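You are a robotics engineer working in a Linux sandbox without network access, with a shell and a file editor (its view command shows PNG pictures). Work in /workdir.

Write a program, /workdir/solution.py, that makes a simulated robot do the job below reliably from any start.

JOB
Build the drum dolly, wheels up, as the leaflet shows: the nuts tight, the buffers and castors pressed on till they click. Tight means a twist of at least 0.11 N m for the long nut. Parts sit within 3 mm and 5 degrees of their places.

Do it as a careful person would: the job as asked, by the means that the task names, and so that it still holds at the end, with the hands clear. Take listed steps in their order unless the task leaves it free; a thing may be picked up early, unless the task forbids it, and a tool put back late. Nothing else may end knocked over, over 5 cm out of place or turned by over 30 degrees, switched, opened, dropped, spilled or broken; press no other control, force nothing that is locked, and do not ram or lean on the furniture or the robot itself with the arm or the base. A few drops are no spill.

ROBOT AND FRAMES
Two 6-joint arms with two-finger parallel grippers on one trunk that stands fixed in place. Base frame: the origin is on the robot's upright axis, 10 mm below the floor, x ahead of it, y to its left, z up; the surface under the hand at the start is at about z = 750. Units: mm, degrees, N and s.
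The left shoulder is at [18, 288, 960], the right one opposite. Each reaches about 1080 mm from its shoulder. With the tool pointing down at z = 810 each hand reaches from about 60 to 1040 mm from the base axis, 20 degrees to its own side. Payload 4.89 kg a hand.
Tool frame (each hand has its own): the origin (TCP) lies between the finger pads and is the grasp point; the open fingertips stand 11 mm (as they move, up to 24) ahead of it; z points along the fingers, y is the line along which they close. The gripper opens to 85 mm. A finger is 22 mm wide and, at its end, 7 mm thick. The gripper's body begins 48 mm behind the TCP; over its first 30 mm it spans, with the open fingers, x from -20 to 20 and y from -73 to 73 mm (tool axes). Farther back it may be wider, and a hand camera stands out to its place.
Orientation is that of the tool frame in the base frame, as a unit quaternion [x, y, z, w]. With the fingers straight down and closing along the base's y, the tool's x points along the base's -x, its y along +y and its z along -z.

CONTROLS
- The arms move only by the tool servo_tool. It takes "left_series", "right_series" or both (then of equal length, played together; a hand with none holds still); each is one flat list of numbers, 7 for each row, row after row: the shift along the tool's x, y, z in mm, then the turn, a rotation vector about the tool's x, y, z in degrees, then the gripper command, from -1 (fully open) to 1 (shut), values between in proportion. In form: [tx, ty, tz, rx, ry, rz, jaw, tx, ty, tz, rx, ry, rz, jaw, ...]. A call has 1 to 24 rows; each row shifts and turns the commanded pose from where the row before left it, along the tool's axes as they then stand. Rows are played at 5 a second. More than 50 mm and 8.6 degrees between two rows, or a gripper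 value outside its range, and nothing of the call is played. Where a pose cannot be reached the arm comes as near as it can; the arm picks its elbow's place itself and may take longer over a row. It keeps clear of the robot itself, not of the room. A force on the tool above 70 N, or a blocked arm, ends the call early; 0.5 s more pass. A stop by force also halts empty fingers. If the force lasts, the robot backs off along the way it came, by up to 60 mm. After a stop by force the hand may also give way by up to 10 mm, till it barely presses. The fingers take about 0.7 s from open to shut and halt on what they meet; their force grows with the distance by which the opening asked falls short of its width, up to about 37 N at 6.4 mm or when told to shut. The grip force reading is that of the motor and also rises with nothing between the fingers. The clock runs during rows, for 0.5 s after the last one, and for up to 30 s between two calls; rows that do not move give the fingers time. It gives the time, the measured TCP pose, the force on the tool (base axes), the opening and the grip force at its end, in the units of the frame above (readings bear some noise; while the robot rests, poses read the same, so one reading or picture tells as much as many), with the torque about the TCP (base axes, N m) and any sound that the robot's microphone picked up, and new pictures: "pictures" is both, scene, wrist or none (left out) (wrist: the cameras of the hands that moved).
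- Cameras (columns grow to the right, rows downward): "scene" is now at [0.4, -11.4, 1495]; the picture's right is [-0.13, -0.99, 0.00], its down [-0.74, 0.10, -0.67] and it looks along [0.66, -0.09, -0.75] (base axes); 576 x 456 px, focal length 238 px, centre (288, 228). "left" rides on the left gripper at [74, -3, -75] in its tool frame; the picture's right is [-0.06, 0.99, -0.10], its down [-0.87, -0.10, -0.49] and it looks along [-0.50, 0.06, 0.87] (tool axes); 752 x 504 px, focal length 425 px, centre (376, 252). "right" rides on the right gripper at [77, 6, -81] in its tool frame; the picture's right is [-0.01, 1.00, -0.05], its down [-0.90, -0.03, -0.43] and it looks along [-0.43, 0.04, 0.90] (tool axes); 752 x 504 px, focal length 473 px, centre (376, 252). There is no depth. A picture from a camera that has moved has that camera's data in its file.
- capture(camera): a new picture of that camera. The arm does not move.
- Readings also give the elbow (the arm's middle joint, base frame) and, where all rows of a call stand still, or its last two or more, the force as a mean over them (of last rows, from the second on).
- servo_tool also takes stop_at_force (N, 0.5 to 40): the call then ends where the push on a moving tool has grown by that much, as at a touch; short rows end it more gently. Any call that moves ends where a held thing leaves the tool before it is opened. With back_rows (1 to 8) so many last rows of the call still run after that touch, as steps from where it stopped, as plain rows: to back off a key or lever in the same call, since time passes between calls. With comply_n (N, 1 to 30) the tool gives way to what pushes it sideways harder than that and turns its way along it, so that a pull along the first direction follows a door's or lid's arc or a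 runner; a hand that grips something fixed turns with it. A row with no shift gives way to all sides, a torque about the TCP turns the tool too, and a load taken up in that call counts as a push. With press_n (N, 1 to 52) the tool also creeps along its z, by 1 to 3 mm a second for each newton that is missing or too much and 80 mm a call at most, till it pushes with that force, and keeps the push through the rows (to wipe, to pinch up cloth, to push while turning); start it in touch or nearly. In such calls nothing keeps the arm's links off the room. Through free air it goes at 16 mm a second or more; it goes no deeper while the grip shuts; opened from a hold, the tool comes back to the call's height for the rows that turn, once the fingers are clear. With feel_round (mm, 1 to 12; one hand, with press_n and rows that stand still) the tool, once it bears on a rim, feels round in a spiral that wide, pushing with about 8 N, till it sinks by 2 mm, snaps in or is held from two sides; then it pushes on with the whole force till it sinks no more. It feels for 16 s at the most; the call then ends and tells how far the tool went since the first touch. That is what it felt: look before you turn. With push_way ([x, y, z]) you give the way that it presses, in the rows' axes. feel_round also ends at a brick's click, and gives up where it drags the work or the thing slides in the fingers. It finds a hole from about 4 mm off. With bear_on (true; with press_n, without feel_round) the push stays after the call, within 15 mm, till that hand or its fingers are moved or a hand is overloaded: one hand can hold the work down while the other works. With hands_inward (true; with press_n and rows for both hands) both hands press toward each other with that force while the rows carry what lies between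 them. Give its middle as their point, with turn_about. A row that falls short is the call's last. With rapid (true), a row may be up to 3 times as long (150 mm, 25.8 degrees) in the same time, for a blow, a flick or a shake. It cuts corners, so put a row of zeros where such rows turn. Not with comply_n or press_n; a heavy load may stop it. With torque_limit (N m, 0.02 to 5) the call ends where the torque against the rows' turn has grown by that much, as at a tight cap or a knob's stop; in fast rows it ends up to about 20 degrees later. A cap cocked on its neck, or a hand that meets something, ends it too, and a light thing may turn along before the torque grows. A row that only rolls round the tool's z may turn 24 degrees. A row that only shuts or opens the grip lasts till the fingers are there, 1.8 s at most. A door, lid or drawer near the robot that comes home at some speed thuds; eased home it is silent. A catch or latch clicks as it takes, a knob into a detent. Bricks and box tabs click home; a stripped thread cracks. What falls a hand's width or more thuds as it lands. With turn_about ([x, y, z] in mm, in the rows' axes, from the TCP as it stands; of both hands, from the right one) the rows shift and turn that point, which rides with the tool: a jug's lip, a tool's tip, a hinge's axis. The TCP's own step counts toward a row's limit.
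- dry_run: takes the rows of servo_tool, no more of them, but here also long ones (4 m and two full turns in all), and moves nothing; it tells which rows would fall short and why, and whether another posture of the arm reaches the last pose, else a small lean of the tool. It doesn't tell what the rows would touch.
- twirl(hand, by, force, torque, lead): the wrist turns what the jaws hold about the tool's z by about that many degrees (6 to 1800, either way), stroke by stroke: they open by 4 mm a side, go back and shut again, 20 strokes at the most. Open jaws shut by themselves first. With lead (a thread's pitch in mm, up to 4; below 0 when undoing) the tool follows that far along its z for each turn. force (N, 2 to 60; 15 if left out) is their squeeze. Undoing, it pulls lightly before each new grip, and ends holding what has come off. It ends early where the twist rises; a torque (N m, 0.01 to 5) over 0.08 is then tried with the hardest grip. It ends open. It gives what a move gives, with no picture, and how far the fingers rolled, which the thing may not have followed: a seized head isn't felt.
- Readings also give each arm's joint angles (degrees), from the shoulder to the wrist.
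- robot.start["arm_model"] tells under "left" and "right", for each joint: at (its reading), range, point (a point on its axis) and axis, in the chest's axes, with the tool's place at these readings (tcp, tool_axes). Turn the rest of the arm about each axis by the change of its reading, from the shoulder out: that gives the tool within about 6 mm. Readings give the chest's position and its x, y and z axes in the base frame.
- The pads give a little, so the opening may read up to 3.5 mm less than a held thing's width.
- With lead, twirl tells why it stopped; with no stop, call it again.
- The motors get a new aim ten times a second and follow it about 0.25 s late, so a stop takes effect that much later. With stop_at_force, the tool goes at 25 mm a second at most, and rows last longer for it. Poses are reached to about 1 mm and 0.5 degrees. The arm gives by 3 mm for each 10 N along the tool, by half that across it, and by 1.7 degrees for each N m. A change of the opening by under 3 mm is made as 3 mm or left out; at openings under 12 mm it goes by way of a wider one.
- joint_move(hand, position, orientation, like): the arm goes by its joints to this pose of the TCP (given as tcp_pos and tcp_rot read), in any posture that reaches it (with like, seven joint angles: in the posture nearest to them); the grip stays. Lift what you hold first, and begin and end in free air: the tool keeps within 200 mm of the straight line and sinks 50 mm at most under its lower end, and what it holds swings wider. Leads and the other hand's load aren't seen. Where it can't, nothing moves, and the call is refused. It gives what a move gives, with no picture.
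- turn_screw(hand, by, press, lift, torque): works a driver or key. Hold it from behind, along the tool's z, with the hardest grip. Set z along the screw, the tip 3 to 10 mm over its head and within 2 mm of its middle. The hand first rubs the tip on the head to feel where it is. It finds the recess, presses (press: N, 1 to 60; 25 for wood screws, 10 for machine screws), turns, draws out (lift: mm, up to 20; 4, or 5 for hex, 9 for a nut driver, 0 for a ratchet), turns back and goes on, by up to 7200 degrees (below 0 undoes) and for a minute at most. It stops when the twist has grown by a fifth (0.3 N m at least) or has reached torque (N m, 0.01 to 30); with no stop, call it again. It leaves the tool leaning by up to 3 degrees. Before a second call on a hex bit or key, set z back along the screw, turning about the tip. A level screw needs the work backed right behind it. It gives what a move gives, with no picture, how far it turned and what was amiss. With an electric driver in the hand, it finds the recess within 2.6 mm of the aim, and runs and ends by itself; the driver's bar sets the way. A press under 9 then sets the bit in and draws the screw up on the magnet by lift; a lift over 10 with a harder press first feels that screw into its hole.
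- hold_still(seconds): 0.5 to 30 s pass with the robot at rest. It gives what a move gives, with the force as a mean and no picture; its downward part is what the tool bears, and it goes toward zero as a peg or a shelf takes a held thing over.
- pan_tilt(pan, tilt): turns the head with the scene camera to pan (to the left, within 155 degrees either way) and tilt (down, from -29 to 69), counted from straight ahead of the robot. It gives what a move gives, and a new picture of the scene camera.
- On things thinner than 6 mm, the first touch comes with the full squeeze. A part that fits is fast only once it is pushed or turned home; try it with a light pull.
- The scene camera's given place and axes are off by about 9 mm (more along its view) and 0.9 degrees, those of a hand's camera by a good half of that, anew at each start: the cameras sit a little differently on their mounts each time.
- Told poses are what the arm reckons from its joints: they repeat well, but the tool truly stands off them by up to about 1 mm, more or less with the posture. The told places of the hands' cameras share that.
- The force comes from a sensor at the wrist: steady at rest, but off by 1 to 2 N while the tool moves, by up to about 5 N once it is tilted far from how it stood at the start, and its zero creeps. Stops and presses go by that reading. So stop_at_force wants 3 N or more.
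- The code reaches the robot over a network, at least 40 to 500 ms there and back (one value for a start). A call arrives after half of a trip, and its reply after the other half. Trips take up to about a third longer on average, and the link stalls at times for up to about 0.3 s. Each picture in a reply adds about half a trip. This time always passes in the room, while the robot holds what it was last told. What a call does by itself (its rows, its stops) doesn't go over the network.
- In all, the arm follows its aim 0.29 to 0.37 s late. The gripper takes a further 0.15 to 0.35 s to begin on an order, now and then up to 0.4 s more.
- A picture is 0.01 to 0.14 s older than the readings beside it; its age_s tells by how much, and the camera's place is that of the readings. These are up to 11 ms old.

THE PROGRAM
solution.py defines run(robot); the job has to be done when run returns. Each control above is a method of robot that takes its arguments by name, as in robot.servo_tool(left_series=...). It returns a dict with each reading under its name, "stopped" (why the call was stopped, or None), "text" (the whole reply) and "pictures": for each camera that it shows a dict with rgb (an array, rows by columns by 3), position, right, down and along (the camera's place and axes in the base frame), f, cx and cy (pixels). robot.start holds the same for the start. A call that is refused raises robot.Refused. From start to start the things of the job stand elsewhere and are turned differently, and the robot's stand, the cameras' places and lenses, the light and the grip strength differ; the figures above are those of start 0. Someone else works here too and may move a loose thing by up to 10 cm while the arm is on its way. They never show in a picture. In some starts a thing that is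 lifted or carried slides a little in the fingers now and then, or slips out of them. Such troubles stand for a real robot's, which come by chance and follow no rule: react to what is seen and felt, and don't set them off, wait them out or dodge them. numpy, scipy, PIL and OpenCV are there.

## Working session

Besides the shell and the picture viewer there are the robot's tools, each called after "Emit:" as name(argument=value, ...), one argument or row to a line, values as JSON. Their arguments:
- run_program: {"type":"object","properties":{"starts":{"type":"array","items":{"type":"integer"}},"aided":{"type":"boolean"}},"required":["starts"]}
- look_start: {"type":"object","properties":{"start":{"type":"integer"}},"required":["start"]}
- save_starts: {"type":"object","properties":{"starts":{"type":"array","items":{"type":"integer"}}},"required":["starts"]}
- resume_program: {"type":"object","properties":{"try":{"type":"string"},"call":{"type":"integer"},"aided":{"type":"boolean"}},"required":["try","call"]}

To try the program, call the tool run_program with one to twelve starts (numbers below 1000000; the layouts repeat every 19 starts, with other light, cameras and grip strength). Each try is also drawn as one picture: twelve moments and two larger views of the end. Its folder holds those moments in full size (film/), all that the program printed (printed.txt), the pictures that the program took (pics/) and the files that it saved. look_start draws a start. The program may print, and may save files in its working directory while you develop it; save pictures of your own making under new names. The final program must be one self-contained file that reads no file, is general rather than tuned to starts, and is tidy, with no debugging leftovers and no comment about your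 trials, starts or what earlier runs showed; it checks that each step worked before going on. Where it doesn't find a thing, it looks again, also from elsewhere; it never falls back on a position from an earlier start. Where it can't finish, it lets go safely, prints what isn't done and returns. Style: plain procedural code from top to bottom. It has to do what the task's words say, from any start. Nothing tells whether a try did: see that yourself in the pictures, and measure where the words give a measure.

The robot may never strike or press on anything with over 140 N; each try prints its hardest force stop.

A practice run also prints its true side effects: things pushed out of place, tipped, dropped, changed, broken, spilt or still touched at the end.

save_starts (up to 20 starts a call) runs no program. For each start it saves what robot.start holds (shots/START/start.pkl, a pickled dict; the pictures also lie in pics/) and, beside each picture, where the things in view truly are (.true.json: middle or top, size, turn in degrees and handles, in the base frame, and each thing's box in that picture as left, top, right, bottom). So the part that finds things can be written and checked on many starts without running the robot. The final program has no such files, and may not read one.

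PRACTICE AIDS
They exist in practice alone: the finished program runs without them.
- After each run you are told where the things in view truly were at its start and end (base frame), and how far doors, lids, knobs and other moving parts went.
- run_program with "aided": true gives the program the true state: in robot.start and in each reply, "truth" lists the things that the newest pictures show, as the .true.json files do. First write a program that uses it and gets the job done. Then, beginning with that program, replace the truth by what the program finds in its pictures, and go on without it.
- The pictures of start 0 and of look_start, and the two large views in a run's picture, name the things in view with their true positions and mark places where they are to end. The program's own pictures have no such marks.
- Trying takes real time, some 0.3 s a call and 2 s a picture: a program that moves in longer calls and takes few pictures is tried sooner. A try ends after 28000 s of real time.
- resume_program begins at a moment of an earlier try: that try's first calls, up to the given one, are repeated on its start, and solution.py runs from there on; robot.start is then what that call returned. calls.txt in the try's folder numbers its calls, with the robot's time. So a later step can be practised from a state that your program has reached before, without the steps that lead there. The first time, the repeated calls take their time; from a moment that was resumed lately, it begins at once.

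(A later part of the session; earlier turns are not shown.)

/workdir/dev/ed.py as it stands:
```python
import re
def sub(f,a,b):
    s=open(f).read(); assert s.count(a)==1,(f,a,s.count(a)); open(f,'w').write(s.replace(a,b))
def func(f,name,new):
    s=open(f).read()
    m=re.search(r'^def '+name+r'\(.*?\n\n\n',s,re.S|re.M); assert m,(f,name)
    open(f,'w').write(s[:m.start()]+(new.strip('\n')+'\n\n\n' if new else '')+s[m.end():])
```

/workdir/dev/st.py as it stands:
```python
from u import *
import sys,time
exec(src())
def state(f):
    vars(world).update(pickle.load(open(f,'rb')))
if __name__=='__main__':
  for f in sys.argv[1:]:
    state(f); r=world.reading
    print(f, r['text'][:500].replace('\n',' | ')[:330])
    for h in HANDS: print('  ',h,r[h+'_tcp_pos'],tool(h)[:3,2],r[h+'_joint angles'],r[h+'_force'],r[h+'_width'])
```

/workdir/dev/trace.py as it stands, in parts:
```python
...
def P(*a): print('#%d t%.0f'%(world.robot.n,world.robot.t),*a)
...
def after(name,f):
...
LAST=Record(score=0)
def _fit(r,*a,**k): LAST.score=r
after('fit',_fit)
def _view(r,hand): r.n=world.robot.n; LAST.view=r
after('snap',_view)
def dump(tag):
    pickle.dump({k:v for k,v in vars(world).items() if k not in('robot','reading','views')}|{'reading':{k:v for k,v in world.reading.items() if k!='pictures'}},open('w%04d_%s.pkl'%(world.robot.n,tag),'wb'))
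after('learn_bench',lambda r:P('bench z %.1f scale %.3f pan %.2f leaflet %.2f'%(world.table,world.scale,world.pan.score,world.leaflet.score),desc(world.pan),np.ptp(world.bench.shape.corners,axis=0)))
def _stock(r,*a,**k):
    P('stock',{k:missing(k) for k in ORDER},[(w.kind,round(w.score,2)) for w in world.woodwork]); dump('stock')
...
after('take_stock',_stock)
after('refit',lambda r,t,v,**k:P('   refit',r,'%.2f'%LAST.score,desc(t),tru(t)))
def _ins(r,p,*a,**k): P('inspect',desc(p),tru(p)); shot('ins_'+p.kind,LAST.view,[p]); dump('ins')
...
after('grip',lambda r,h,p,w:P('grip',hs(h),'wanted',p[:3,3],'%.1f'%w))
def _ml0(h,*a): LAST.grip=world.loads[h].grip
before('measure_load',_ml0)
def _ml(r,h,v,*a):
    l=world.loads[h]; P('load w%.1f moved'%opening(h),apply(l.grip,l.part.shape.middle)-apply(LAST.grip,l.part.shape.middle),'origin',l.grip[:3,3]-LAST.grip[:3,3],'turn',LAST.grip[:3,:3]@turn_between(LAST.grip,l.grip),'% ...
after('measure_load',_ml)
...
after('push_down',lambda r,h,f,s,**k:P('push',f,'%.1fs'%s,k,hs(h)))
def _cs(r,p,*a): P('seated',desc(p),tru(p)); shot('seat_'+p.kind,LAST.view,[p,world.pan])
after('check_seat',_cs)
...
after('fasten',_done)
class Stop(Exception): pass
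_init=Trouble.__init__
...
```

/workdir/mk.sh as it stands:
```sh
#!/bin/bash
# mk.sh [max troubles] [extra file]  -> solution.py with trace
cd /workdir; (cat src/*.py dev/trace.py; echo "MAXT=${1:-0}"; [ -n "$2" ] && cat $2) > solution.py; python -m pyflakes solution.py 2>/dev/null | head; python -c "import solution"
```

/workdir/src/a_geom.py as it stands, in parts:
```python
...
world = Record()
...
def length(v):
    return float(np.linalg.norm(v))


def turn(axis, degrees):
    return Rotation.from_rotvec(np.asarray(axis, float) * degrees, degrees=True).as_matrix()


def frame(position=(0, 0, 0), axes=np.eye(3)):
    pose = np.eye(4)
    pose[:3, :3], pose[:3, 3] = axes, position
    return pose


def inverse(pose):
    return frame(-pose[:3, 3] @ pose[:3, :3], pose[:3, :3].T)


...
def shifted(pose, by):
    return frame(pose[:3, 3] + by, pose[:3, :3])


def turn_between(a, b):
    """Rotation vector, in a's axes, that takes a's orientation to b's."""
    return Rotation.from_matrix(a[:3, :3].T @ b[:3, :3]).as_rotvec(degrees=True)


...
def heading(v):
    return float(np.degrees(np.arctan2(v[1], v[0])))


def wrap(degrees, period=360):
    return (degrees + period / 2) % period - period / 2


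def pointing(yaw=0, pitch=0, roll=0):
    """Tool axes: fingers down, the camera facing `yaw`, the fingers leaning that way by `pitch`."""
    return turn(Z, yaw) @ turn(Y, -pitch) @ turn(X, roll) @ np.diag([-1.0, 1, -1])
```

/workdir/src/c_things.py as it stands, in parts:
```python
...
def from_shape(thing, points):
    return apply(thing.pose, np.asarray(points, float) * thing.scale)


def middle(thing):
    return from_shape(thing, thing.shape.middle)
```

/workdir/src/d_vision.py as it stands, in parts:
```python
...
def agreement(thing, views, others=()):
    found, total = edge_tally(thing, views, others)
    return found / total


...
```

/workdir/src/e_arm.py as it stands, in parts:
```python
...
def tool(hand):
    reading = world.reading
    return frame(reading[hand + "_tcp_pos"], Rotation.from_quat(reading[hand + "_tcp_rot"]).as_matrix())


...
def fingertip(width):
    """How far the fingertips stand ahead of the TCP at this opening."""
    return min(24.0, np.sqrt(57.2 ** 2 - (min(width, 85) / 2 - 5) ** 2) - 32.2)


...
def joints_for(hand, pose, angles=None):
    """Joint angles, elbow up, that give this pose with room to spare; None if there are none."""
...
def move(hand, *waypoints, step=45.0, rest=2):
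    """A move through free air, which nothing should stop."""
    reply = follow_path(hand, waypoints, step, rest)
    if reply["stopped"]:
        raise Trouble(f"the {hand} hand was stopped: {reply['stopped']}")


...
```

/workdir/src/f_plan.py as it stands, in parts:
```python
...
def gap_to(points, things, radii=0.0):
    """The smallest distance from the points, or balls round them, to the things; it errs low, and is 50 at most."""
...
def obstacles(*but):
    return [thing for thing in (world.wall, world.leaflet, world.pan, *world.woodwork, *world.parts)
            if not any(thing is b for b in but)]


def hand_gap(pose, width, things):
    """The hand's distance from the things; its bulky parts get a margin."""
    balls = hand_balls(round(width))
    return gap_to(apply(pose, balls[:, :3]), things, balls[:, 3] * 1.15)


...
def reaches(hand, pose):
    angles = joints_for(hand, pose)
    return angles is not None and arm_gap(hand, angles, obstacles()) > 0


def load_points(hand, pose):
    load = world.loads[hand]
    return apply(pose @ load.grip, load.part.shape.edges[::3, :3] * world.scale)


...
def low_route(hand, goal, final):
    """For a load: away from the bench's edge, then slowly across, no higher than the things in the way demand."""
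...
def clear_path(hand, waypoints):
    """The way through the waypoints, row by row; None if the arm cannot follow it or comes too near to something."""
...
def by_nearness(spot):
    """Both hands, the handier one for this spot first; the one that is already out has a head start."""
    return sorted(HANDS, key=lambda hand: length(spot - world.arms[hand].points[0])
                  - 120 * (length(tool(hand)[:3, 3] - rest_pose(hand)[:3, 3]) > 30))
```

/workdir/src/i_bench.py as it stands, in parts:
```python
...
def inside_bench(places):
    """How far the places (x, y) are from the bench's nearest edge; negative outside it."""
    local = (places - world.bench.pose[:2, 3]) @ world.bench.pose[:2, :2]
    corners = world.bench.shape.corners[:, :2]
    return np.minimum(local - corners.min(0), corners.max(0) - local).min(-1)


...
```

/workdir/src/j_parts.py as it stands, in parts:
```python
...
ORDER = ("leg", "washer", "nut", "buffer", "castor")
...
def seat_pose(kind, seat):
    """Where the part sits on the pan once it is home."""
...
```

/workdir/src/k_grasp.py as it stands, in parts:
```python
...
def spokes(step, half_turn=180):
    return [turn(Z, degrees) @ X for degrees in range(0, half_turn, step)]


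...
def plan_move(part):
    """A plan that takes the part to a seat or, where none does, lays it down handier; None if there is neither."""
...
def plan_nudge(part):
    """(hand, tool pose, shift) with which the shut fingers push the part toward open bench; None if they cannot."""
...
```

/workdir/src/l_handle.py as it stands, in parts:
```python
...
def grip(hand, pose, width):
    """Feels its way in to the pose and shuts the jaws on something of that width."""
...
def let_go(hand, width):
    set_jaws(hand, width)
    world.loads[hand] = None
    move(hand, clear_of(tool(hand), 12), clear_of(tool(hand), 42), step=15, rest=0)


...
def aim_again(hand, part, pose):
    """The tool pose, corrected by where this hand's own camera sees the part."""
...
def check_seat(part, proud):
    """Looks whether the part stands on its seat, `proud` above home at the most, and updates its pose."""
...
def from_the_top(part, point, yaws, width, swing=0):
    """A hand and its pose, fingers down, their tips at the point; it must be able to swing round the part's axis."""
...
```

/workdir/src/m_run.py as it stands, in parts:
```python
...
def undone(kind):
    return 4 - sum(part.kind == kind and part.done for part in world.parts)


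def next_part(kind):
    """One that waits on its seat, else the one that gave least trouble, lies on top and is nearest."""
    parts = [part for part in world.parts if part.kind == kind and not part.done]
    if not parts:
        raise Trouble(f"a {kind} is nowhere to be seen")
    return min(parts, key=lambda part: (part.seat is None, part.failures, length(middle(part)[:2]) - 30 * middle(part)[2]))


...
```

```bash
cd /workdir && ls runs | tail -12; f=$(ls runs/016*/printed.txt | head -1); awk '/inspect nut/{p=1} p' $f | cut -c1-270 | head -90; du -sh runs; df -h . | tail -1
```

```text
014_start1
015_start1
016_start5
017_start0
017_start5
017_start9
018_start1
018_start2
018_start3
018_start4
018_start6
018_start7
#246 t589 inspect nut [814.9 266.6 753.7] yaw -30.5 tilt 90.0 TRUE ?
#246 t589 plan left seat 3 yaw 0 cost 15.3 lean 30 width 19.0 [33. 33.] point in tool [ 4.  0. 20.]
#249 t599    refit True 0.77 nut [814.4 266.8 753.7] yaw -30.2 tilt 90.0 TRUE d=[-0.6  0.8  0.7] dz=[0.5 0. ] yaw -120.0 tilt 90
#252 t606 grip [810.1 259.5 773. ] F[ 0.5 -3.8  1.7] w19.2 wanted [810.2 259.5 773.1] 19.0
#256 t614 load w19.2 moved [ 0.7  0.4 -0.4] origin [ 0.7  0.4 -0.4] turn [-0.2 -0.  -0.3] 0.80 nut [701.7  53.4 840.1] yaw -35.5 tilt 0.3 TRUE d=[-0.3  0.4  0.1] dz=[ 1.2 -1. ] yaw 55.0 tilt 0
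#256 t614    refit True 0.61 pan [644.5  94.  774.5] yaw 9.9 tilt 0.0 TRUE d=[-0.5  1.   0.5] dz=[ 0.2 -0.3] yaw -80.0 tilt 0
#257 t617 settle [713.2  68.9 828. ] F[-1.7  7.   1.6] w19.2 off [-0.2 -0.2  0.1] [-0.2 -0.2 -0.2]
#258 t620 push 7 1.6s {} [713.6  68.8 820.7] F[ 0.1  6.1 -1.1] w19.2
#264 t629    refit True 0.50 pan [644.2  94.7 774.5] yaw 9.6 tilt 0.0 TRUE d=[-0.8  0.7  0.5] dz=[ 0.2 -0.3] yaw -80.0 tilt 0
#264 t629 seated nut [702.1  53.8 812.3] yaw -35.2 tilt 0.0 TRUE ?
#266 t633    refit True 0.73 nut [702.2  53.3 812.3] yaw -35.7 tilt 0.0 TRUE d=[ 0.2  0.3 -0.7] dz=[ 0.4 -0.8] yaw 55.0 tilt 0
#268 t639 grip [702.4  53.  828.8] F[ 0.3 -0.1  1.6] w16.3 wanted [702.2  53.3 829.3] 17.6
      [269 twirl t=704.5] {'fingers rolled': 1100.0, 'strokes': 7}
      [270 twirl t=767.4] {'fingers rolled': 900.0, 'strokes': 6}
      [271 twirl t=812.4] {'stopped': 'the twist at the wrist rose to the torque asked for', 'fingers rolled': 361.0, 'strokes': 5}
#277 t822    refit True 0.66 pan [644.3  94.9 774.5] yaw 9.6 tilt 0.0 TRUE d=[-0.7  0.9  0.5] dz=[ 0.2 -0.3] yaw -80.0 tilt 0
#277 t822 seated nut [701.7  54.  805. ] yaw -7.6 tilt 0.0 TRUE d=[-0.3  1.   0. ] dz=[ 1.1 -0.1] yaw -157.0 tilt 0
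#277 t822 === DONE nut 3 real 775
#281 t830    refit True 0.56 nut [799.5 396.6 753.3] yaw 47.5 tilt 90.0 TRUE d=[-0.5  0.6  0.3] dz=[-0.  -0.5] yaw -42.0 tilt 90
#281 t830    bore 1 0.0
#281 t830    bore -1 2.6
#281 t830 inspect nut [799.5 396.6 753.3] yaw 47.5 tilt 90.0 TRUE d=[-0.5  0.6  0.3] dz=[-0.  -0.5] yaw -42.0 tilt 90
#281 t830 plan left seat 2 yaw -150 cost 15.9 lean 30 width 19.0 [33. 33.] point in tool [-4.  -0.  21.2]
#283 t834    refit True 0.69 nut [799.8 396.  753.3] yaw 47.3 tilt 90.0 TRUE d=[-0.2  0.   0.3] dz=[-0.  -0.5] yaw -42.0 tilt 90
#286 t841 grip [806.4 389.6 773.7] F[ 0.2 -0.6  0.7] w19.2 wanted [806.5 389.9 773.6] 19.0
#291 t851 load w19.2 moved [0.2 0.  0.1] origin [0.2 0.  0.1] turn [ 0.   0.  -0.1] 0.67 nut [604.   37.9 839.8] yaw 84.9 tilt 0.3 TRUE d=[ 0.  -0.1 -0.2] dz=[ 0.9 -1.3] yaw 175.0 tilt 0
#291 t851    refit True 0.40 pan [644.5  94.2 774.5] yaw 9.8 tilt 0.0 TRUE d=[-0.5  0.2  0.5] dz=[ 0.2 -0.3] yaw -80.0 tilt 0
#292 t854 settle [583.8  38.1 829. ] F[-0.6 -1.   2.6] w19.2 off [ 0.1 -0.4 -0.6] [ 0.1 -0.3 -0.3]
#293 t857 push 7 1.6s {} [583.8  38.2 823.6] F[ 0.  -1.2  3.2] w19.2
#299 t869    refit True 0.66 pan [644.5  94.6 774.5] yaw 9.7 tilt 0.0 TRUE d=[-0.5  0.6  0.5] dz=[ 0.2 -0.3] yaw -80.0 tilt 0
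#299 t869 seated nut [603.9  36.9 812.3] yaw 145.3 tilt 0.0 TRUE d=[-0.1 -0.1 -0.7] dz=[ 0.4 -0.8] yaw 175.0 tilt 0
#301 t874    refit True 0.68 nut [603.6  36.9 812.3] yaw 145.2 tilt 0.0 TRUE d=[-0.4 -0.1 -0.7] dz=[ 0.4 -0.8] yaw 175.0 tilt 0
#303 t879 grip [603.6  36.8 829.1] F[ 1.3 -2.5  1.6] w16.3 wanted [603.6  36.9 829.3] 17.6
      [304 twirl t=944.7] {'fingers rolled': 1100.0, 'strokes': 7}
      [305 twirl t=1006.4] {'fingers rolled': 900.0, 'strokes': 6}
      [306 twirl t=1042.5] {'stopped': 'the twist at the wrist rose to the torque asked for', 'fingers rolled': 305.0, 'strokes': 4}
#312 t1051    refit True 0.58 pan [644.   94.8 774.5] yaw 9.5 tilt 0.0 TRUE d=[-1.   0.8  0.5] dz=[ 0.2 -0.3] yaw -80.0 tilt 0
#312 t1051 seated nut [603.3  36.8 805. ] yaw -170.8 tilt 0.0 TRUE d=[-0.7 -0.2  0. ] dz=[ 1.1 -0.1] yaw -21.0 tilt 0
#312 t1051 === DONE nut 2 real 1065
#317 t1065    refit True 0.50 nut [833.  328.9 753.9] yaw -36.2 tilt 90.0 TRUE d=[-1.  -0.1  0.9] dz=[0.6 0.2] yaw -126.0 tilt 90
#317 t1065    bore 1 -1.5
#317 t1065    bore -1 0.0
#317 t1065 inspect nut [833.  328.9 753.9] yaw -36.2 tilt 90.0 TRUE d=[-1.  -0.1  0.9] dz=[0.6 0.2] yaw -126.0 tilt 90
#317 t1065 plan left seat 0 yaw -90 cost 15.5 lean 30 width 19.0 [33. 33.] point in tool [ 4.  0. 20.]
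#319 t1068    refit True 0.66 nut [832.7 328.8 753.9] yaw -35.9 tilt 90.0 TRUE d=[-1.3 -0.2  0.9] dz=[0.6 0.2] yaw -126.0 tilt 90
#322 t1074 grip [828.  321.7 773.5] F[ 1.  -4.8  1.1] w19.2 wanted [827.7 322.  773.2] 19.0
#327 t1085 load w19.2 moved [ 0.5  0.5 -0.3] origin [ 0.5  0.5 -0.3] turn [-0. -0. -0.] 0.73 nut [685.2 151.7 840.7] yaw -35.0 tilt 0.2 TRUE d=[0.2 0.7 0.7] dz=[1.8 0.6] yaw 55.0 tilt 0
#327 t1085    refit True 0.51 pan [644.4  95.2 774.5] yaw 9.7 tilt 0.0 TRUE d=[-0.6  1.2  0.5] dz=[ 0.2 -0.3] yaw -80.0 tilt 0
#328 t1088 settle [696.5 168.6 828.3] F[0.2 5.4 0.8] w19.2 off [0.  0.2 0.1] [ 0.  -0.1  0.3]
#329 t1090 push 7 1.6s {} [696.6 168.7 821.8] F[-1.   5.8  1.2] w19.2
#335 t1100    refit True 0.65 pan [643.8  95.5 774.5] yaw 9.7 tilt 0.0 TRUE d=[-0.2  0.5  0.5] dz=[ 0.2 -0.3] yaw -80.0 tilt 0
#335 t1100 seated nut [684.6 152.7 812.3] yaw -36.1 tilt 0.0 TRUE d=[-0.4  0.7 -0.7] dz=[ 0.4 -0.8] yaw 54.0 tilt 0
#337 t1103    refit True 0.68 nut [684.6 152.7 812.3] yaw -34.9 tilt 0.0 TRUE d=[-0.4  0.7 -0.7] dz=[ 0.4 -0.8] yaw 54.0 tilt 0
#339 t1109 grip [684.4 152.3 829.3] F[ 1.4 -3.   0.9] w16.8 wanted [684.6 152.7 829.3] 17.6
      [340 twirl t=1174.5] {'fingers rolled': 1090.0, 'strokes': 7}
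      [341 twirl t=1236.5] {'fingers rolled': 900.0, 'strokes': 6}
      [342 twirl t=1272.7] {'stopped': 'the twist at the wrist rose to the torque asked for', 'fingers rolled': 305.0, 'strokes': 4}
#348 t1283    refit True 0.61 pan [643.8  95.3 774.5] yaw 9.8 tilt 0.0 TRUE d=[-0.2  0.3  0.5] dz=[ 0.2 -0.3] yaw -80.0 tilt 0
#348 t1283 seated nut [684.6 152.7 805. ] yaw -44.4 tilt 0.0 TRUE d=[-0.4  0.7  0. ] dz=[ 1.1 -0.1] yaw -136.0 tilt 0
#348 t1283 === DONE nut 0 real 1338
#352 t1293    refit True 0.51 nut [862.7 384.9 753.5] yaw -59.4 tilt 90.0 TRUE d=[-0.3 -0.1  0.5] dz=[ 0.2 -0.2] yaw -149.0 tilt 90
#352 t1293    bore 1 -0.7
#352 t1293    bore -1 0.0
#354 t1299    refit True 0.58 nut [862.7 385.  753.6] yaw -59.3 tilt 90.0 TRUE d=[-0.3 -0.   0.6] dz=[ 0.3 -0.2] yaw -149.0 tilt 90
#354 t1299    bore 1 -0.6
#354 t1299    bore -1 2.7
#354 t1299 inspect nut [862.7 385.  753.6] yaw -59.3 tilt 90.0 TRUE d=[-0.3 -0.   0.6] dz=[ 0.3 -0.2] yaw -149.0 tilt 90
#354 t1299 plan left seat 1 yaw 120 cost 15.3 lean 38 width 19.0 [33. 33.] point in tool [ 4.  -0.  21.2]
#357 t1308    refit True 0.72 nut [862.4 384.9 753.6] yaw -59.3 tilt 90.0 TRUE d=[-0.6 -0.1  0.6] dz=[ 0.3 -0.2] yaw -149.0 tilt 90
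#360 t1315 grip [851.7 379.3 772.5] F[ 0.1 -3.6  2.5] w19.2 wanted [852.3 378.9 772.7] 19.0
#364 t1324 load w19.2 moved [-2.1  1.3  9.2] origin [-2.1  1.3  9.2] turn [ 0.2 18.   0. ] 0.86 nut [580.  136.9 831.2] yaw -94.9 tilt 17.7 TRUE d=[-6.   1.9 -6.8] dz=[-7.6 -6.1] yaw -4.0 tilt 0
#364 t1324    refit True 0.60 pan [644.4  95.6 774.5] yaw 9.8 tilt 0.0 TRUE d=[0.4 0.6 0.5] dz=[ 0.2 -0.3] yaw -80.0 tilt 0
#367 t1330 settle [605.  133.1 845.6] F[0.2 0.1 0.6] w19.2 off [ 0.5 -0.1 -0.7] [0.  0.2 0.1]
#368 t1332 push 7 1.6s {} [605.  133.3 837.1] F[0.2 0.4 1. ] w19.2
#374 t1343    refit True 0.59 pan [643.9  95.3 774.5] yaw 9.8 tilt 0.0 TRUE d=[-0.1  0.3  0.5] dz=[ 0.2 -0.3] yaw -80.0 tilt 0
#374 t1343 !!! TROUBLE a nut does not sit where it should last fit 0.14 ['_run_module_as_main', '_run_code', '<module>', 'run', 'run', 'advance', 'fasten', 'check_seat']
#374 t1343 END troubles 1 real 1378
2.1G	runs
/dev/vda        252G  4.4G   77G   6% /
```

```bash
cd /workdir && cat > /tmp/e2.py <<'E'
import sys; sys.path.insert(0,'dev')
from ed import *
F='dev/trace.py'
sub(F,"after('learn_bench',lambda r:P(","after('learn_bench',lambda r,v:P(")
sub(F,"after('fit',_fit)","""after('fit',_fit)
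BF=[]
after('best_fit',lambda r,*a,**k:BF.append(r) or BF.__delitem__(slice(0,-2)))
after('find_pan',lambda r,*a:P('find_pan %.2f'%r.score))
after('plan_nudge',lambda r,p:P('NUDGE',r and (r[0],r[1][:3,3],r[2])))
after('low_route',lambda r,*a:setattr(LAST,'low',r))
after('clear_path',lambda r,h,w:w is getattr(LAST,'low',0) and not r and P('LOW ROUTE FAILED'))""")
sub(F,"P('   refit',r,'%.2f'%LAST.score,","P('   refit',r,'%.2f %.2f'%(BF[0].score,BF[1].score),len(v),")
sub(F,"def _ml0(h,*a): LAST.grip=world.loads[h].grip","""def _ml0(h,v):
    LAST.grip=world.loads[h].grip; world.dv=Record(**{**vars(v),'tensor':None}); world.dt=world.robot.truth; dump('load'); del world.dv,world.dt""")
sub(F,"'origin',l.grip[:3,3]-LAST.grip[:3,3],","")
sub(F,"'%.2f'%agreement(l.part,[v])","'steady %.2f slid %.2f by %.1f'%(BF[0].score,BF[1].score,length(middle(BF[0])-middle(BF[1])))")
sub(F,"def _cs(r,p,*a): P('seated',","def _cs(r,p,*a): P('seated %.2f'%BF[-1].score,BF[-1].pose[:3,3]-seat_pose(p.kind,p.seat)[:3,3],")
sub(F,"class Stop(Exception)","class Stop(BaseException)")
E
python /tmp/e2.py; cat > dev/x_torque.py <<'E'
def _tq(r,nut):
    if getattr(LAST,'tq',0): return
    LAST.tq=1
    check_seat(nut,0)
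    hand, pose = from_the_top(nut, middle(nut) - 7 * Z, heading(nut.pose[:, 0]) + np.arange(0, 360, 60), 32)
    grip(hand, aim_again(hand, nut, pose), 18 * nut.scale)
    t0=tool(hand); z=world.reading[hand+'_ft_torque'][2]
    for k in range(6):
        move(hand, tool(hand)@frame(axes=turn(Z,0.7)))
        P('TORQUE',turn_between(t0,tool(hand)),world.reading[hand+'_ft_torque'],z)
        if abs(world.reading[hand+'_ft_torque'][2]-z)>0.16: break
    let_go(hand,32)
after('tighten',_tq)
E
./mk.sh 6 dev/x_torque.py; cat dev/gp.py; cat > /tmp/t1.py <<'E'
import sys; sys.path.insert(0,'/workdir/dev')
from st import *
import st
for f in sorted(glob.glob('/workdir/runs/018_start[136]/w*_ins.pkl'))[::3]:
    state(f); world.dice=np.random.default_rng(0)
    kind=[k for k in ORDER if k!='nut' and undone(k)][0]; p=next_part(kind)
    t=time.time(); n=plan_nudge(p); t1=time.time()-t
    plan=plan_move(p)
    if not plan: print('no plan'); continue
    h=plan.hand; pose=shifted(p.pose@inverse(plan.grip),15*Z); r=world.reading
    r[h+'_tcp_pos']=pose[:3,3]; r[h+'_tcp_rot']=Rotation.from_matrix(pose[:3,:3]).as_quat(); r[h+'_joint angles']=joints_for(h,pose); r[h+'_width']=plan.width; world.jaws[h]=0
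    world.loads[h]=Record(part=p,grip=plan.grip)
    goal=shifted(plan.goal.pose,plan.goal.rise*Z)@inverse(plan.grip)
    t=time.time(); w=low_route(h,goal,joints_for(h,goal)); ok=clear_path(h,w)
    print(kind,'nudge',n and n[2].round(),'%.1f'%t1,bool(ok),'%.1fs'%(time.time()-t),[int(load_points(h,q)[:,2].min()-world.table) for q in w])
E
export OMP_NUM_THREADS=1 OPENBLAS_NUM_THREADS=1; python /tmp/t1.py
```

```text
from u import *
import sys,time
exec(src())
for i in map(int,sys.argv[1:]):
    V,truth,st,mounts,sp=pickle.load(open(f'/workdir/data/c{i}.pkl','rb'))
    world.arms={h:read_arm(st,h) for h in HANDS}; world.reading=st
    vars(world).update(pickle.load(open(f'../data/w{i}.pkl','rb')))
    world.dice=np.random.default_rng(0); world.jaws=dict.fromkeys(HANDS,85); world.loads=dict.fromkeys(HANDS)
    print('== layout',i)
    for kind in ORDER:
        out=[]
        for n in range(10):
            try: part=next_part(kind)
            except Trouble: break
            t0=time.time(); at=middle(part)
            seats=seat_goals(part)
            try: plan=plan_move(part)
            except Trouble: plan=None
            if not plan:
                out.append('NONE@%d,%d(%.0fs)'%(at[0],at[1],time.time()-t0)); part.seat=seats[0].seat
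            else:
                out.append('%s%s %.0f L%.0f%s(%.0fs)'%(plan.hand[0],plan.goal.seat if plan.goal.seat is not None else 'BENCH@%d,%d'%(at[0],at[1]),plan.cost,angle((part.pose@inverse(plan.grip))[:3,2],-Z),' y%d'%plan.goal.yaw if kind=='castor' and plan.goal.seat is not None else '',time.time()-t0))
                part.seat=plan.goal.seat; part.pose=plan.goal.pose
            if part.seat is not None: part.pose=seat_pose(kind,part.seat); part.done=True
        print('  ',kind,' | '.join(out),flush=True)
leg nudge [-32.   0.   0.] 0.1 True 0.1s [30, 38, 47, 62, 62, 63, 78, 78, 78, 78, 78, 77, 78, 78, 81, 81, 81]
leg nudge [ 23. -23.   0.] 0.0 True 0.2s [30, 33, 48, 63, 78, 78, 77, 71, 86, 86, 85, 70, 55, 46, 46, 46, 46, 46, 46, 46, 61, 62, 62, 62, 69, 77, 81, 81, 81]
washer nudge [-16. -28.   0.] 0.0 True 0.1s [38, 38, 38, 38, 38, 38, 38, 38, 47, 62, 62, 62, 62, 70, 70, 78, 86, 86, 85, 86, 89, 89, 89]
buffer nudge [-16. -28.   0.] 0.1 True 0.2s [25, 35, 46, 46, 46, 45, 30, 30, 38, 38, 38, 38, 46, 54, 54, 55, 70, 78, 78, 78, 78, 77, 70, 70, 70, 70, 69, 62, 62, 62]
castor nudge [  8. -31.   0.] 1.1 True 0.2s [23, 31, 46, 46, 46, 46, 46, 46, 46, 46, 46, 54, 62, 62, 62, 61, 62, 62, 62, 62, 70, 78, 78, 78, 77, 73, 73]
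leg nudge [-32.   0.   0.] 0.1 True 0.1s [22, 30, 38, 45, 53, 61, 69, 77, 78, 78, 78, 78, 78, 78, 80, 80, 80]
washer nudge [-23.  23.   0.] 0.0 True 0.1s [38, 46, 46, 54, 69, 77, 78, 78, 78, 78, 85, 86, 86, 85, 88, 88, 88]
washer nudge [ 16. -28.   0.] 0.0 True 0.1s [40, 55, 69, 77, 78, 78, 78, 70, 70, 77, 85, 88, 88, 88]
buffer nudge [ 23. -23.   0.] 0.1 True 0.2s [22, 30, 30, 38, 38, 47, 62, 77, 78, 78, 69, 70, 70, 62, 47, 46, 61, 69, 70, 70, 70, 77, 78, 78, 78, 78, 78, 70, 62, 62]
castor nudge [ -8. -31.   0.] 0.1 True 0.2s [22, 30, 31, 31, 31, 31, 31, 31, 31, 31, 31, 31, 32, 32, 31, 31, 31, 31, 31, 31, 31, 31, 30, 30, 30, 31, 46, 47, 61, 69, 70, 72, 72, 72]
leg nudge [ 8. 31.  0.] 0.0 True 0.2s [22, 30, 32, 47, 62, 62, 62, 71, 86, 86, 86, 86, 85, 77, 78, 86, 86, 86, 86, 85]
leg nudge [ 0. 32.  0.] 0.1 True 0.2s [22, 30, 30, 37, 40, 55, 70, 70, 70, 70, 70, 70, 70, 70, 78, 78, 78, 78, 85, 86, 86, 78, 85, 86, 86, 85]
washer nudge [-31.  -8.   0.] 0.6 True 0.2s [38, 38, 38, 38, 38, 38, 38, 46, 54, 54, 55, 70, 70, 70, 70, 70, 70, 70, 78, 86, 93, 93, 93]
buffer nudge [-32.   0.   0.] 0.1 True 0.2s [22, 30, 31, 46, 54, 54, 54, 54, 53, 62, 62, 63, 78, 86, 86, 86, 85, 77, 70, 70, 70, 70, 69, 65, 65, 65]
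castor nudge [ 8. 31.  0.] 0.1 True 0.3s [22, 30, 30, 30, 30, 30, 30, 31, 32, 32, 32, 40, 38, 45, 58, 71, 71, 72, 70, 67, 59, 72, 72, 71, 71, 70, 70, 78, 85, 86, 86, 78, 79, 76]
castor nudge None 0.8 True 0.1s [24, 35, 46, 46, 46, 46, 46, 46, 46, 46, 46, 46, 46, 46, 46, 46, 46, 46, 46, 38, 38, 35, 35, 35]
```

```bash
cd /workdir && cat > dev/top.py <<'E'
from st import *
def top(out,at=None,half=150,k=3):
    at=middle(world.pan) if at is None else at
    im=np.full((2*half*k,2*half*k,3),255,np.uint8)
    px=lambda p:np.c_[(at[1]-p[:,1]+half)*k,(at[0]-p[:,0]+half)*k].astype(np.int32)
    for t in [world.bench]+obstacles():
        for b in t.shape.solids:
            cv2.polylines(im,[cv2.convexHull(px(from_shape(t,b.corners)))],True,(0,0,200) if t.kind in ORDER else (0,0,0),1)
    cv2.imwrite(out,im)
if __name__=='__main__':
    state(sys.argv[1]); kind=[k for k in ORDER if k!='nut' and undone(k)][0]; p=next_part(kind); print(middle(p)); top('/tmp/top.png',middle(p))
E
f=$(ls runs/018_start6/w*_ins.pkl | awk 'NR%3==0' | tail -1); ls runs/018_start6/w*_ins.pkl | tail -5; ls runs/018_start6/d*ins_castor*; cd dev; python top.py $(ls ../runs/018_start6/w*_ins.pkl | tail -2 | head -1)
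```

```text
runs/018_start6/w0366_ins.pkl
runs/018_start6/w0456_ins.pkl
runs/018_start6/w0491_ins.pkl
runs/018_start6/w0526_ins.pkl
runs/018_start6/w0591_ins.pkl
runs/018_start6/d0366_ins_castor.jpg
runs/018_start6/d0456_ins_castor.jpg
runs/018_start6/d0491_ins_castor.jpg
runs/018_start6/d0526_ins_castor.jpg
runs/018_start6/d0591_ins_castor.jpg
[ 829.72 -443.07  754.12]
```

View /tmp/top.png

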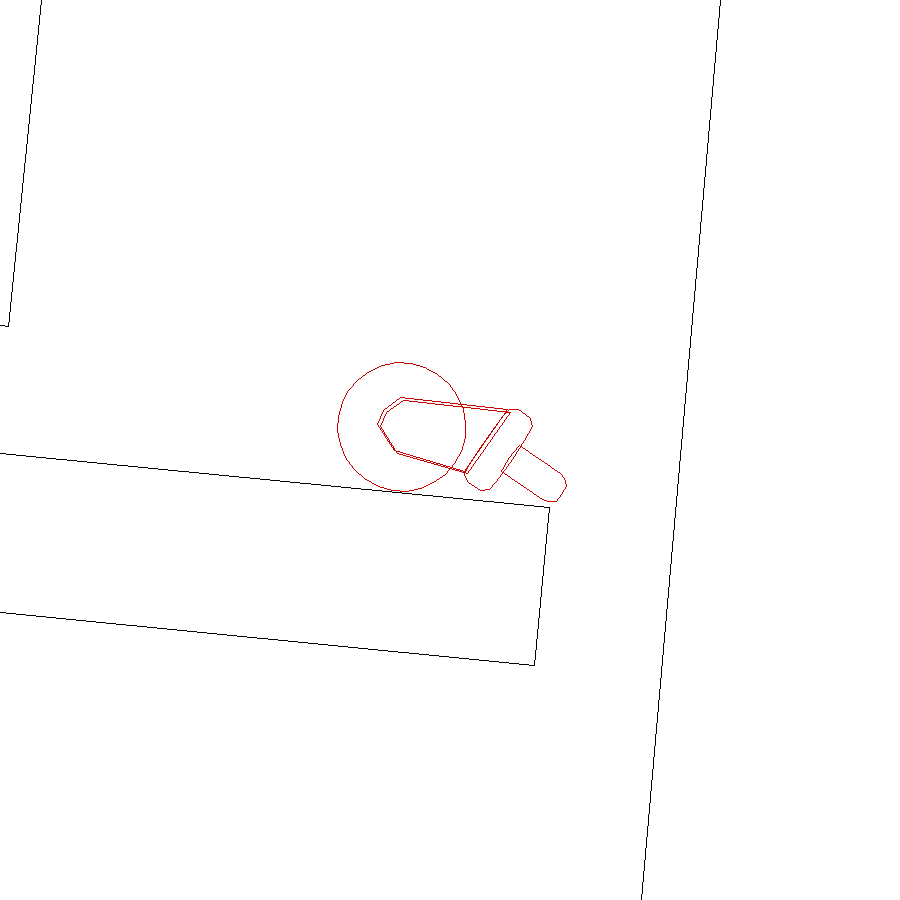

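```bash
cd /workdir && cat > /tmp/e3.py <<'E'
import sys; sys.path.insert(0,'dev')
from ed import *
func('src/k_grasp.py','plan_nudge','''
def plan_nudge(part):
    """(hand, tool pose, shift) with which the shut fingers push the part toward open bench; None if they cannot."""
    points, things = from_shape(part, part.shape.edges[:, :3]), obstacles(part)
    fixed = [thing for thing in things if thing.kind not in ORDER or thing.seat is not None]
    centre, options = np.r_[middle(part)[:2], points[:, 2].min() + np.ptp(points[:, 2]) / 3], []
    for way in spokes(15, 360):
        gaps = [gap_to(points + by * way + 2 * Z, fixed) for by in (0, 10, 20, 30)]
        edges = [inside_bench((centre + by * way)[:2]) for by in (0, 30)]
        if min(gaps) > min(gaps[0], 0) - 1 and edges[1] > min(60, edges[0]):
            across = np.cross(Z, way)
            breadth = np.ptp(points @ across)
            options += [(8 * world.dice.random() - min(gaps[-1], 25) + abs(yaw) / 45 + abs(pitch) / 10 + 25 * abs(aside),
                         centre + aside * breadth * across, way, pointing(yaw, pitch)) for aside, yaw, pitch in
                        product((0, 0.2, -0.2, 0.45, -0.45), wrap(heading(way) + np.arange(0, 360, 90)), (0, 25, -25))]
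    for _, tip, way, axes in sorted(options, key=lambda option: option[0]):
        pose = frame(tip - fingertip(0) * axes[:, 2] + 11 * abs(axes[2, 0]) * Z - (part.shape.radius + 25) * way, axes)
        for _ in range(12):
            gap = min(hand_gap(shifted(pose, by * Z), 0, [part]) for by in (0, 15))
            pose = shifted(pose, (gap - 3) * way)
        poses = [shifted(pose, by) for by in (40 * Z, 15 * Z, 0, 16 * way, 32 * way)]
        if gap < 3.5 and all(hand_gap(p, 0, things) > 1.5 for p in poses):
            for hand in by_nearness(tip):
                if all(reaches(hand, p) for p in poses):
                    return hand, pose, 32 * way
    return None
''')
E
python /tmp/e3.py; export OMP_NUM_THREADS=1 OPENBLAS_NUM_THREADS=1; python /tmp/t1.py | cut -c1-60; ./mk.sh 6 dev/x_torque.py
```

```text
leg nudge [ 0. 32.  0.] 0.1 True 0.1s [30, 38, 47, 62, 62, 6
leg nudge [ 28. -16.   0.] 0.0 True 0.1s [30, 33, 48, 63, 78
washer nudge [ 0. 32.  0.] 0.1 True 0.1s [38, 38, 38, 38, 38
buffer nudge [32.  0.  0.] 0.1 True 0.2s [25, 35, 46, 46, 46
castor nudge [ 0. 32.  0.] 0.6 True 0.2s [23, 31, 46, 46, 46
leg nudge [-28.  16.   0.] 0.1 True 0.1s [22, 30, 38, 45, 53
washer nudge [ 0. 32.  0.] 0.1 True 0.1s [38, 46, 46, 54, 69
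washer nudge [  8. -31.   0.] 0.1 True 0.1s [40, 55, 69, 77,
buffer nudge [ 28. -16.   0.] 0.1 True 0.2s [22, 30, 30, 38,
castor nudge [ 0. 32.  0.] 0.1 True 0.2s [22, 30, 31, 31, 31
leg nudge [ 0. 32.  0.] 0.1 True 0.2s [22, 30, 32, 47, 62, 6
leg nudge [ 0. 32.  0.] 0.1 True 0.2s [22, 30, 30, 37, 40, 5
washer nudge [-32.   0.   0.] 0.5 True 0.2s [38, 38, 38, 38,
buffer nudge [ 0. 32.  0.] 0.1 True 0.2s [22, 30, 31, 46, 54
castor nudge [ 28. -16.   0.] 0.1 True 0.3s [22, 30, 30, 30,
castor nudge [23. 23.  0.] 1.0 True 0.1s [24, 35, 46, 46, 46
```

Emit:
run_program(
  starts=[0,1,4,5,6,7,8,9,10,11,12,13],
  aided=true,
)

```text
start 0: the program ran to its end; ended at 2557 s after 912 calls; force stops 0; side effects: none; picture: runs/019_start0/film.png
truly, at the start (base frame, mm): dolly pan middle [683.0, -110.0, 779.0], turned -88.0 degrees; dolly leg middle [599.0, 101.0, 761.0], turned -73.0 degrees; thick washer middle [739.0, 267.0, 768.0], turned -87.0 degrees; dolly leg middle [896.0, 219.0, 761.0], turned -7.0 degrees; thick washer middle [742.0, 206.0, 768.0], turned 97.0 degrees; dolly leg middle [570.0, 302.0, 761.0], turned -10.0 degrees; thick washer middle [743.0, 146.0, 768.0], turned -89.0 degrees; dolly leg middle [588.0, 248.0, 761.0], turned -4.0 degrees; thick washer middle [747.0, 86.0, 768.0], turned 87.0 degrees; long nut middle [701.0, -434.0, 758.0], turned 113.0 degrees; swivel castor middle [699.0, -521.0, 762.0], turned -171.0 degrees; round buffer middle [813.0, 39.0, 760.0], turned -177.0 degrees; long nut middle [669.0, 175.0, 758.0], turned 163.0 degrees; swivel castor middle [945.0, -393.0, 762.0], turned 106.0 degrees; round buffer middle [840.0, 157.0, 760.0], turned 30.0 degrees; long nut middle [972.0, -517.0, 758.0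], turned 31.0 degrees
truly, at the end (base frame, mm): dolly pan middle [682.0, -110.0, 779.0], turned -89.0 degrees; dolly leg middle [736.0, -53.0, 788.0], turned 46.0 degrees; thick washer middle [632.0, -61.0, 794.0], turned -100.0 degrees; dolly leg middle [626.0, -56.0, 788.0], turned 136.0 degrees; dolly leg middle [628.0, -167.0, 788.0], turned -134.0 degrees; dolly leg middle [739.0, -164.0, 788.0], turned -44.0 degrees; thick washer middle [733.0, -159.0, 794.0], turned 73.0 degrees; long nut middle [731.0, -60.0, 809.0], turned -137.0 degrees; swivel castor middle [592.0, -24.0, 816.0], turned 137.0 degrees; round buffer middle [685.0, -229.0, 787.0], turned -177.0 degrees; long nut middle [634.0, -161.0, 809.0], turned -44.0 degrees; swivel castor middle [773.0, -196.0, 816.0], turned -43.0 degrees; round buffer middle [564.0, -113.0, 787.0], turned 93.0 degrees; long nut middle [733.0, -158.0, 809.0], turned -133.0 degrees; swivel castor middle [769.0, -20.0, 816.0], turned 46.0 degrees; round buffer middle [801.0, -107.0, 787.0], turned 98.0 degrees
                                                                                                                                                                                                                                                                                                                                                                                                                                                                                                                                                                                                                                                                                                                                                                                                                                                                                                                                                                                                                                                                                                                                                                                                                                                                                                                                                                    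                                                                                                                                                                                                                                                                                                                                                                                                                                                                                                                                                                                                                                                                                                                                                                                                                                                                                                                                                                                                                                                                                                                                                                                           
#912 t2557 END troubles 2 real 2941

start 1: the program ran to its end; ended at 2068 s after 751 calls; force stops 0; side effects: none; picture: runs/019_start1/film.png
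truly, at the start (base frame, mm): dolly pan middle [638.0, -22.0, 769.0], turned -92.0 degrees; dolly leg middle [603.0, 172.0, 751.0], turned 5.0 degrees; thick washer middle [701.0, 361.0, 758.0], turned -87.0 degrees; dolly leg middle [601.0, 333.0, 751.0], turned 66.0 degrees; thick washer middle [705.0, 302.0, 758.0], turned 76.0 degrees; dolly leg middle [888.0, 420.0, 751.0], turned -96.0 degrees; thick washer middle [707.0, 250.0, 758.0], turned -82.0 degrees; dolly leg middle [505.0, 341.0, 751.0], turned -104.0 degrees; thick washer middle [715.0, 194.0, 758.0], turned 89.0 degrees; long nut middle [925.0, 311.0, 747.0], turned -169.0 degrees; swivel castor middle [924.0, -253.0, 752.0], turned -79.0 degrees; round buffer middle [528.0, -253.0, 749.0], turned 174.0 degrees; long nut middle [508.0, 177.0, 747.0], turned 24.0 degrees; swivel castor middle [645.0, -398.0, 752.0], turned -154.0 degrees; round buffer middle [929.0, -423.0, 749.0], turned 159.0 degrees; long nut middle [637.0, 244.0, 747.0], turned 28.0 degrees
truly, at the end (base frame, mm): dolly pan middle [638.0, -22.0, 769.0], turned -92.0 degrees; dolly leg middle [694.0, -82.0, 779.0], turned -47.0 degrees; thick washer middle [589.0, 31.0, 784.0], turned -73.0 degrees; dolly leg middle [698.0, 33.0, 779.0], turned 43.0 degrees; dolly leg middle [583.0, 37.0, 779.0], turned 133.0 degrees; thick washer middle [691.0, 27.0, 784.0], turned -69.0 degrees; dolly leg middle [579.0, -78.0, 779.0], turned -137.0 degrees; thick washer middle [687.0, -75.0, 784.0], turned 101.0 degrees; long nut middle [589.0, 31.0, 800.0], turned 119.0 degrees; swivel castor middle [726.0, -117.0, 807.0], turned -47.0 degrees; round buffer middle [760.0, -27.0, 777.0], turned -131.0 degrees; long nut middle [687.0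, -75.0, 800.0], turned -59.0 degrees; swivel castor middle [544.0, -110.0, 807.0], turned -137.0 degrees; round buffer middle [516.0, -18.0, 777.0], turned -147.0 degrees; long nut middle [691.0, 27.0, 800.0], turned -63.0 degrees; swivel castor middle [733.0, 66.0, 807.0], turned 43.0 degrees
                                                                                                                                                                                                                                                                                                                                                                                                                                                                                                                                                                                                                                                                                                                                                                                                                                                                                                                                                                                                                                                                                                                                                                                                                                                                                                                                                                                                                                                                                                                                                                                                                                                                                                                                                                                                                                                                                                                                                                                                                                                                                                                                                                                        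                                                                                                                                                                                                                                                                                                                                                                       
#751 t2068 END troubles 1 real 2584

start 4: the program ran to its end; ended at 2174 s after 809 calls; force stops 0; side effects: none; picture: runs/019_start4/film.png
truly, at the start (base frame, mm): dolly pan middle [652.0, -50.0, 770.0], turned -105.0 degrees; dolly leg middle [553.0, 155.0, 752.0], turned -138.0 degrees; thick washer middle [680.0, 318.0, 760.0], turned 113.0 degrees; dolly leg middle [924.0, 368.0, 752.0], turned -104.0 degrees; thick washer middle [703.0, 259.0, 760.0], turned -66.0 degrees; dolly leg middle [522.0, 281.0, 752.0], turned 178.0 degrees; thick washer middle [730.0, 205.0, 760.0], turned -66.0 degrees; dolly leg middle [536.0, 363.0, 752.0], turned 11.0 degrees; thick washer middle [758.0, 150.0, 760.0], turned -62.0 degrees; long nut middle [809.0, 254.0, 749.0], turned -121.0 degrees; swivel castor middle [583.0, -352.0, 754.0], turned 154.0 degrees; round buffer middle [697.0, -456.0, 751.0], turned 6.0 degrees; long nut middle [783.0, 315.0, 749.0], turned -57.0 degrees; swivel castor middle [746.0, -292.0, 754.0], turned -2.0 degrees; round buffer middle [564.0, -273.0, 751.0], turned 101.0 degrees; long nut middle [623.0, 155.0, 749.0], turned 96.0 degrees
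truly, at the end (base frame, mm): dolly pan middle [651.0, -48.0, 770.0], turned -105.0 degrees; dolly leg middle [581.0, -89.0, 780.0], turned -150.0 degrees; thick washer middle [687.0, -111.0, 786.0], turned 81.0 degrees; dolly leg middle [691.0, -120.0, 780.0], turned -60.0 degrees; dolly leg middle [611.0, 22.0, 780.0], turned 120.0 degrees; thick washer middle [589.0, -84.0, 786.0], turned -97.0 degrees; dolly leg middle [722.0, -9.0, 780.0], turned 29.0 degrees; long nut middle [615.0, 14.0, 801.0], turned -73.0 degrees; swivel castor middle [764.0, 14.0, 809.0], turned 29.0 degrees; round buffer middle [533.0, -16.0, 779.0], turned 84.0 degrees; long nut middle [588.0, -84.0, 801.0], turned 53.0 degrees; swivel castor middle [540.0, -112.0, 809.0], turned -150.0 degrees; round buffer middle [683.0, 69.0, 779.0], turned 178.0 degrees; long nut middle [686.0, -111.0, 801.0], turned 62.0 degrees; swivel castor middle [714.0, -161.0, 809.0], turned -61.0 degrees; round buffer middle [618.0, -166.0, 779.0], turned -22.0 degrees
                                                                                                                                                                                                                                                                                                                                                                                                                                                                                                                                                                                                                                                                                                                                                                                                                                                                                                                                                                                                                                                                                                                                                                                                                                                                                                                                                                                                       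                                                                                                                                                                                                                                                                                                                                                                                                                                                                                                                                                                                                                                                                                                                                                                                                                                                                                                                                                                                                                                                                                                                                                        
#809 t2174 END troubles 1 real 2521

start 5: the program ran to its end; ended at 2414 s after 765 calls; force stops 0; side effects: none; picture: runs/019_start5/film.png
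truly, at the start (base frame, mm): dolly pan middle [646.0, 92.0, 774.0], turned -80.0 degrees; dolly leg middle [639.0, 266.0, 757.0], turned 4.0 degrees; thick washer middle [726.0, 445.0, 763.0], turned 93.0 degrees; dolly leg middle [602.0, 372.0, 757.0], turned 163.0 degrees; thick washer middle [731.0, 390.0, 763.0], turned -84.0 degrees; dolly leg middle [743.0, 517.0, 757.0], turned 176.0 degrees; thick washer middle [736.0, 333.0, 763.0], turned 96.0 degrees; dolly leg middle [620.0, 444.0, 757.0], turned -3.0 degrees; thick washer middle [738.0, 275.0, 763.0], turned 73.0 degrees; long nut middle [800.0, 396.0, 753.0], turned -42.0 degrees; swivel castor middle [699.0, -225.0, 758.0], turned -147.0 degrees; round buffer middle [849.0, -229.0, 755.0], turned 96.0 degrees; long nut middle [834.0, 329.0, 753.0], turned -126.0 degrees; swivel castor middle [682.0, -114.0, 758.0], turned 12.0 degrees; round buffer middle [525.0, -315.0, 755.0], turned -19.0 degrees; long nut middle [863.0, 385.0, 753.0], turned -149.0 degrees
truly, at the end (base frame, mm): dolly pan middle [645.0, 94.0, 774.0], turned -80.0 degrees; dolly leg middle [710.0, 47.0, 784.0], turned -35.0 degrees; thick washer middle [588.0, 135.0, 789.0], turned 88.0 degrees; dolly leg middle [600.0, 29.0, 784.0], turned -125.0 degrees; thick washer middle [605.0, 36.0, 789.0], turned -89.0 degrees; dolly leg middle [581.0, 139.0, 784.0], turned 145.0 degrees; thick washer middle [686.0, 151.0, 789.0], turned 91.0 degrees; dolly leg middle [692.0, 159.0, 784.0], turned 55.0 degrees; long nut middle [588.0, 134.0, 805.0], turned -16.0 degrees; swivel castor middle [573.0, -9.0, 812.0], turned -125.0 degrees; round buffer middle [528.0, 74.0, 783.0], turned 164.0 degrees; long nut middle [605.0, 36.0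, 805.0], turned 159.0 degrees; swivel castor middle [543.0, 166.0, 812.0], turned 144.0 degrees; round buffer middle [763.0, 114.0, 783.0], turned 50.0 degrees; long nut middle [686.0, 151.0, 805.0], turned -170.0 degrees; swivel castor middle [719.0, 197.0, 812.0], turned 54.0 degrees
                                                                                                                                                                                                                                                                                                                                                                                                                                                                                                                                                                                                                                                                                                                                                                                                                                                                                                                                                                                                                                                                                                                                                                                                                                                                                                                                                                                                                                                                                                                                                                                                                                                                                                                                                                                                                                                                                                                                                                                                                                                                                                                                                                                                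                                                                                                                                                                                                                                                                                                                                                               
#765 t2414 END troubles 1 real 2727

start 6: the program ran to its end; ended at 3140 s after 1233 calls; force stops 0; side effects: dl castor0 is still touched; picture: runs/019_start6/film.png
truly, at the start (base frame, mm): dolly pan middle [721.0, -35.0, 773.0], turned -81.0 degrees; dolly leg middle [624.0, 143.0, 754.0], turned 11.0 degrees; thick washer middle [796.0, 322.0, 759.0], turned -102.0 degrees; dolly leg middle [645.0, 209.0, 754.0], turned -12.0 degrees; thick washer middle [805.0, 273.0, 759.0], turned -85.0 degrees; dolly leg middle [703.0, 270.0, 754.0], turned -162.0 degrees; thick washer middle [808.0, 214.0, 759.0], turned -62.0 degrees; dolly leg middle [875.0, 195.0, 754.0], turned -90.0 degrees; thick washer middle [809.0, 163.0, 759.0], turned -79.0 degrees; long nut middle [980.0, 252.0, 750.0], turned -55.0 degrees; swivel castor middle [830.0, -443.0, 755.0], turned 144.0 degrees; round buffer middle [713.0, -345.0, 752.0], turned -87.0 degrees; long nut middle [972.0, 312.0, 750.0], turned -97.0 degrees; swivel castor middle [728.0, -256.0, 755.0], turned 92.0 degrees; round buffer middle [620.0, -408.0, 752.0], turned 94.0 degrees; long nut middle [938.0, 188.0, 750.0], turned -110.0 degrees
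truly, at the end (base frame, mm): dolly pan middle [720.0, -35.0, 773.0], turned -81.0 degrees; dolly leg middle [789.0, -86.0, 784.0], turned -36.0 degrees; thick washer middle [657.0, 9.0, 789.0], turned -119.0 degrees; dolly leg middle [770.0, 35.0, 784.0], turned 54.0 degrees; thick washer middle [674.0, -97.0, 789.0], turned -91.0 degrees; dolly leg middle [670.0, -104.0, 784.0], turned -126.0 degrees; thick washer middle [764.0, 26.0, 789.0], turned -73.0 degrees; dolly leg middle [651.0, 15.0, 784.0], turned 144.0 degrees; thick washer middle [781.0, -80.0, 789.0], turned -72.0 degrees; long nut middle [658.0, 10.0, 806.0], turned -116.0 degrees; swivel castor middle [830.0, -443.0, 755.0], turned 144.0 degrees; round buffer middle [699.0, 92.0, 782.0], turned -18.0 degrees; long nut middle [675.0, -97.0, 806.0], turned -24.0 degrees; swivel castor middle [610.0, 45.0, 814.0], turned 144.0 degrees; round buffer middle [847.0, -15.0, 782.0], turned 162.0 degrees; long nut middle [781.0, -80.0, 806.0], turned 153.0 degrees
                                                                                                                                                                                                                                                                                                                                                                                                                                                                                                                                                                                                                                                                                                                                                                                                                                                                                                                                                                                                                                                                                                                                                                                                                                                                                                                                                                                                          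                                                                                                                                                                                                                                                                                                                                                                                                                                                                                                                                                                                                                                                                                                                                                                                                                                                                                                                                                                                                                                                                                                                                                    
#1233 t3140 END troubles 7 real 3538

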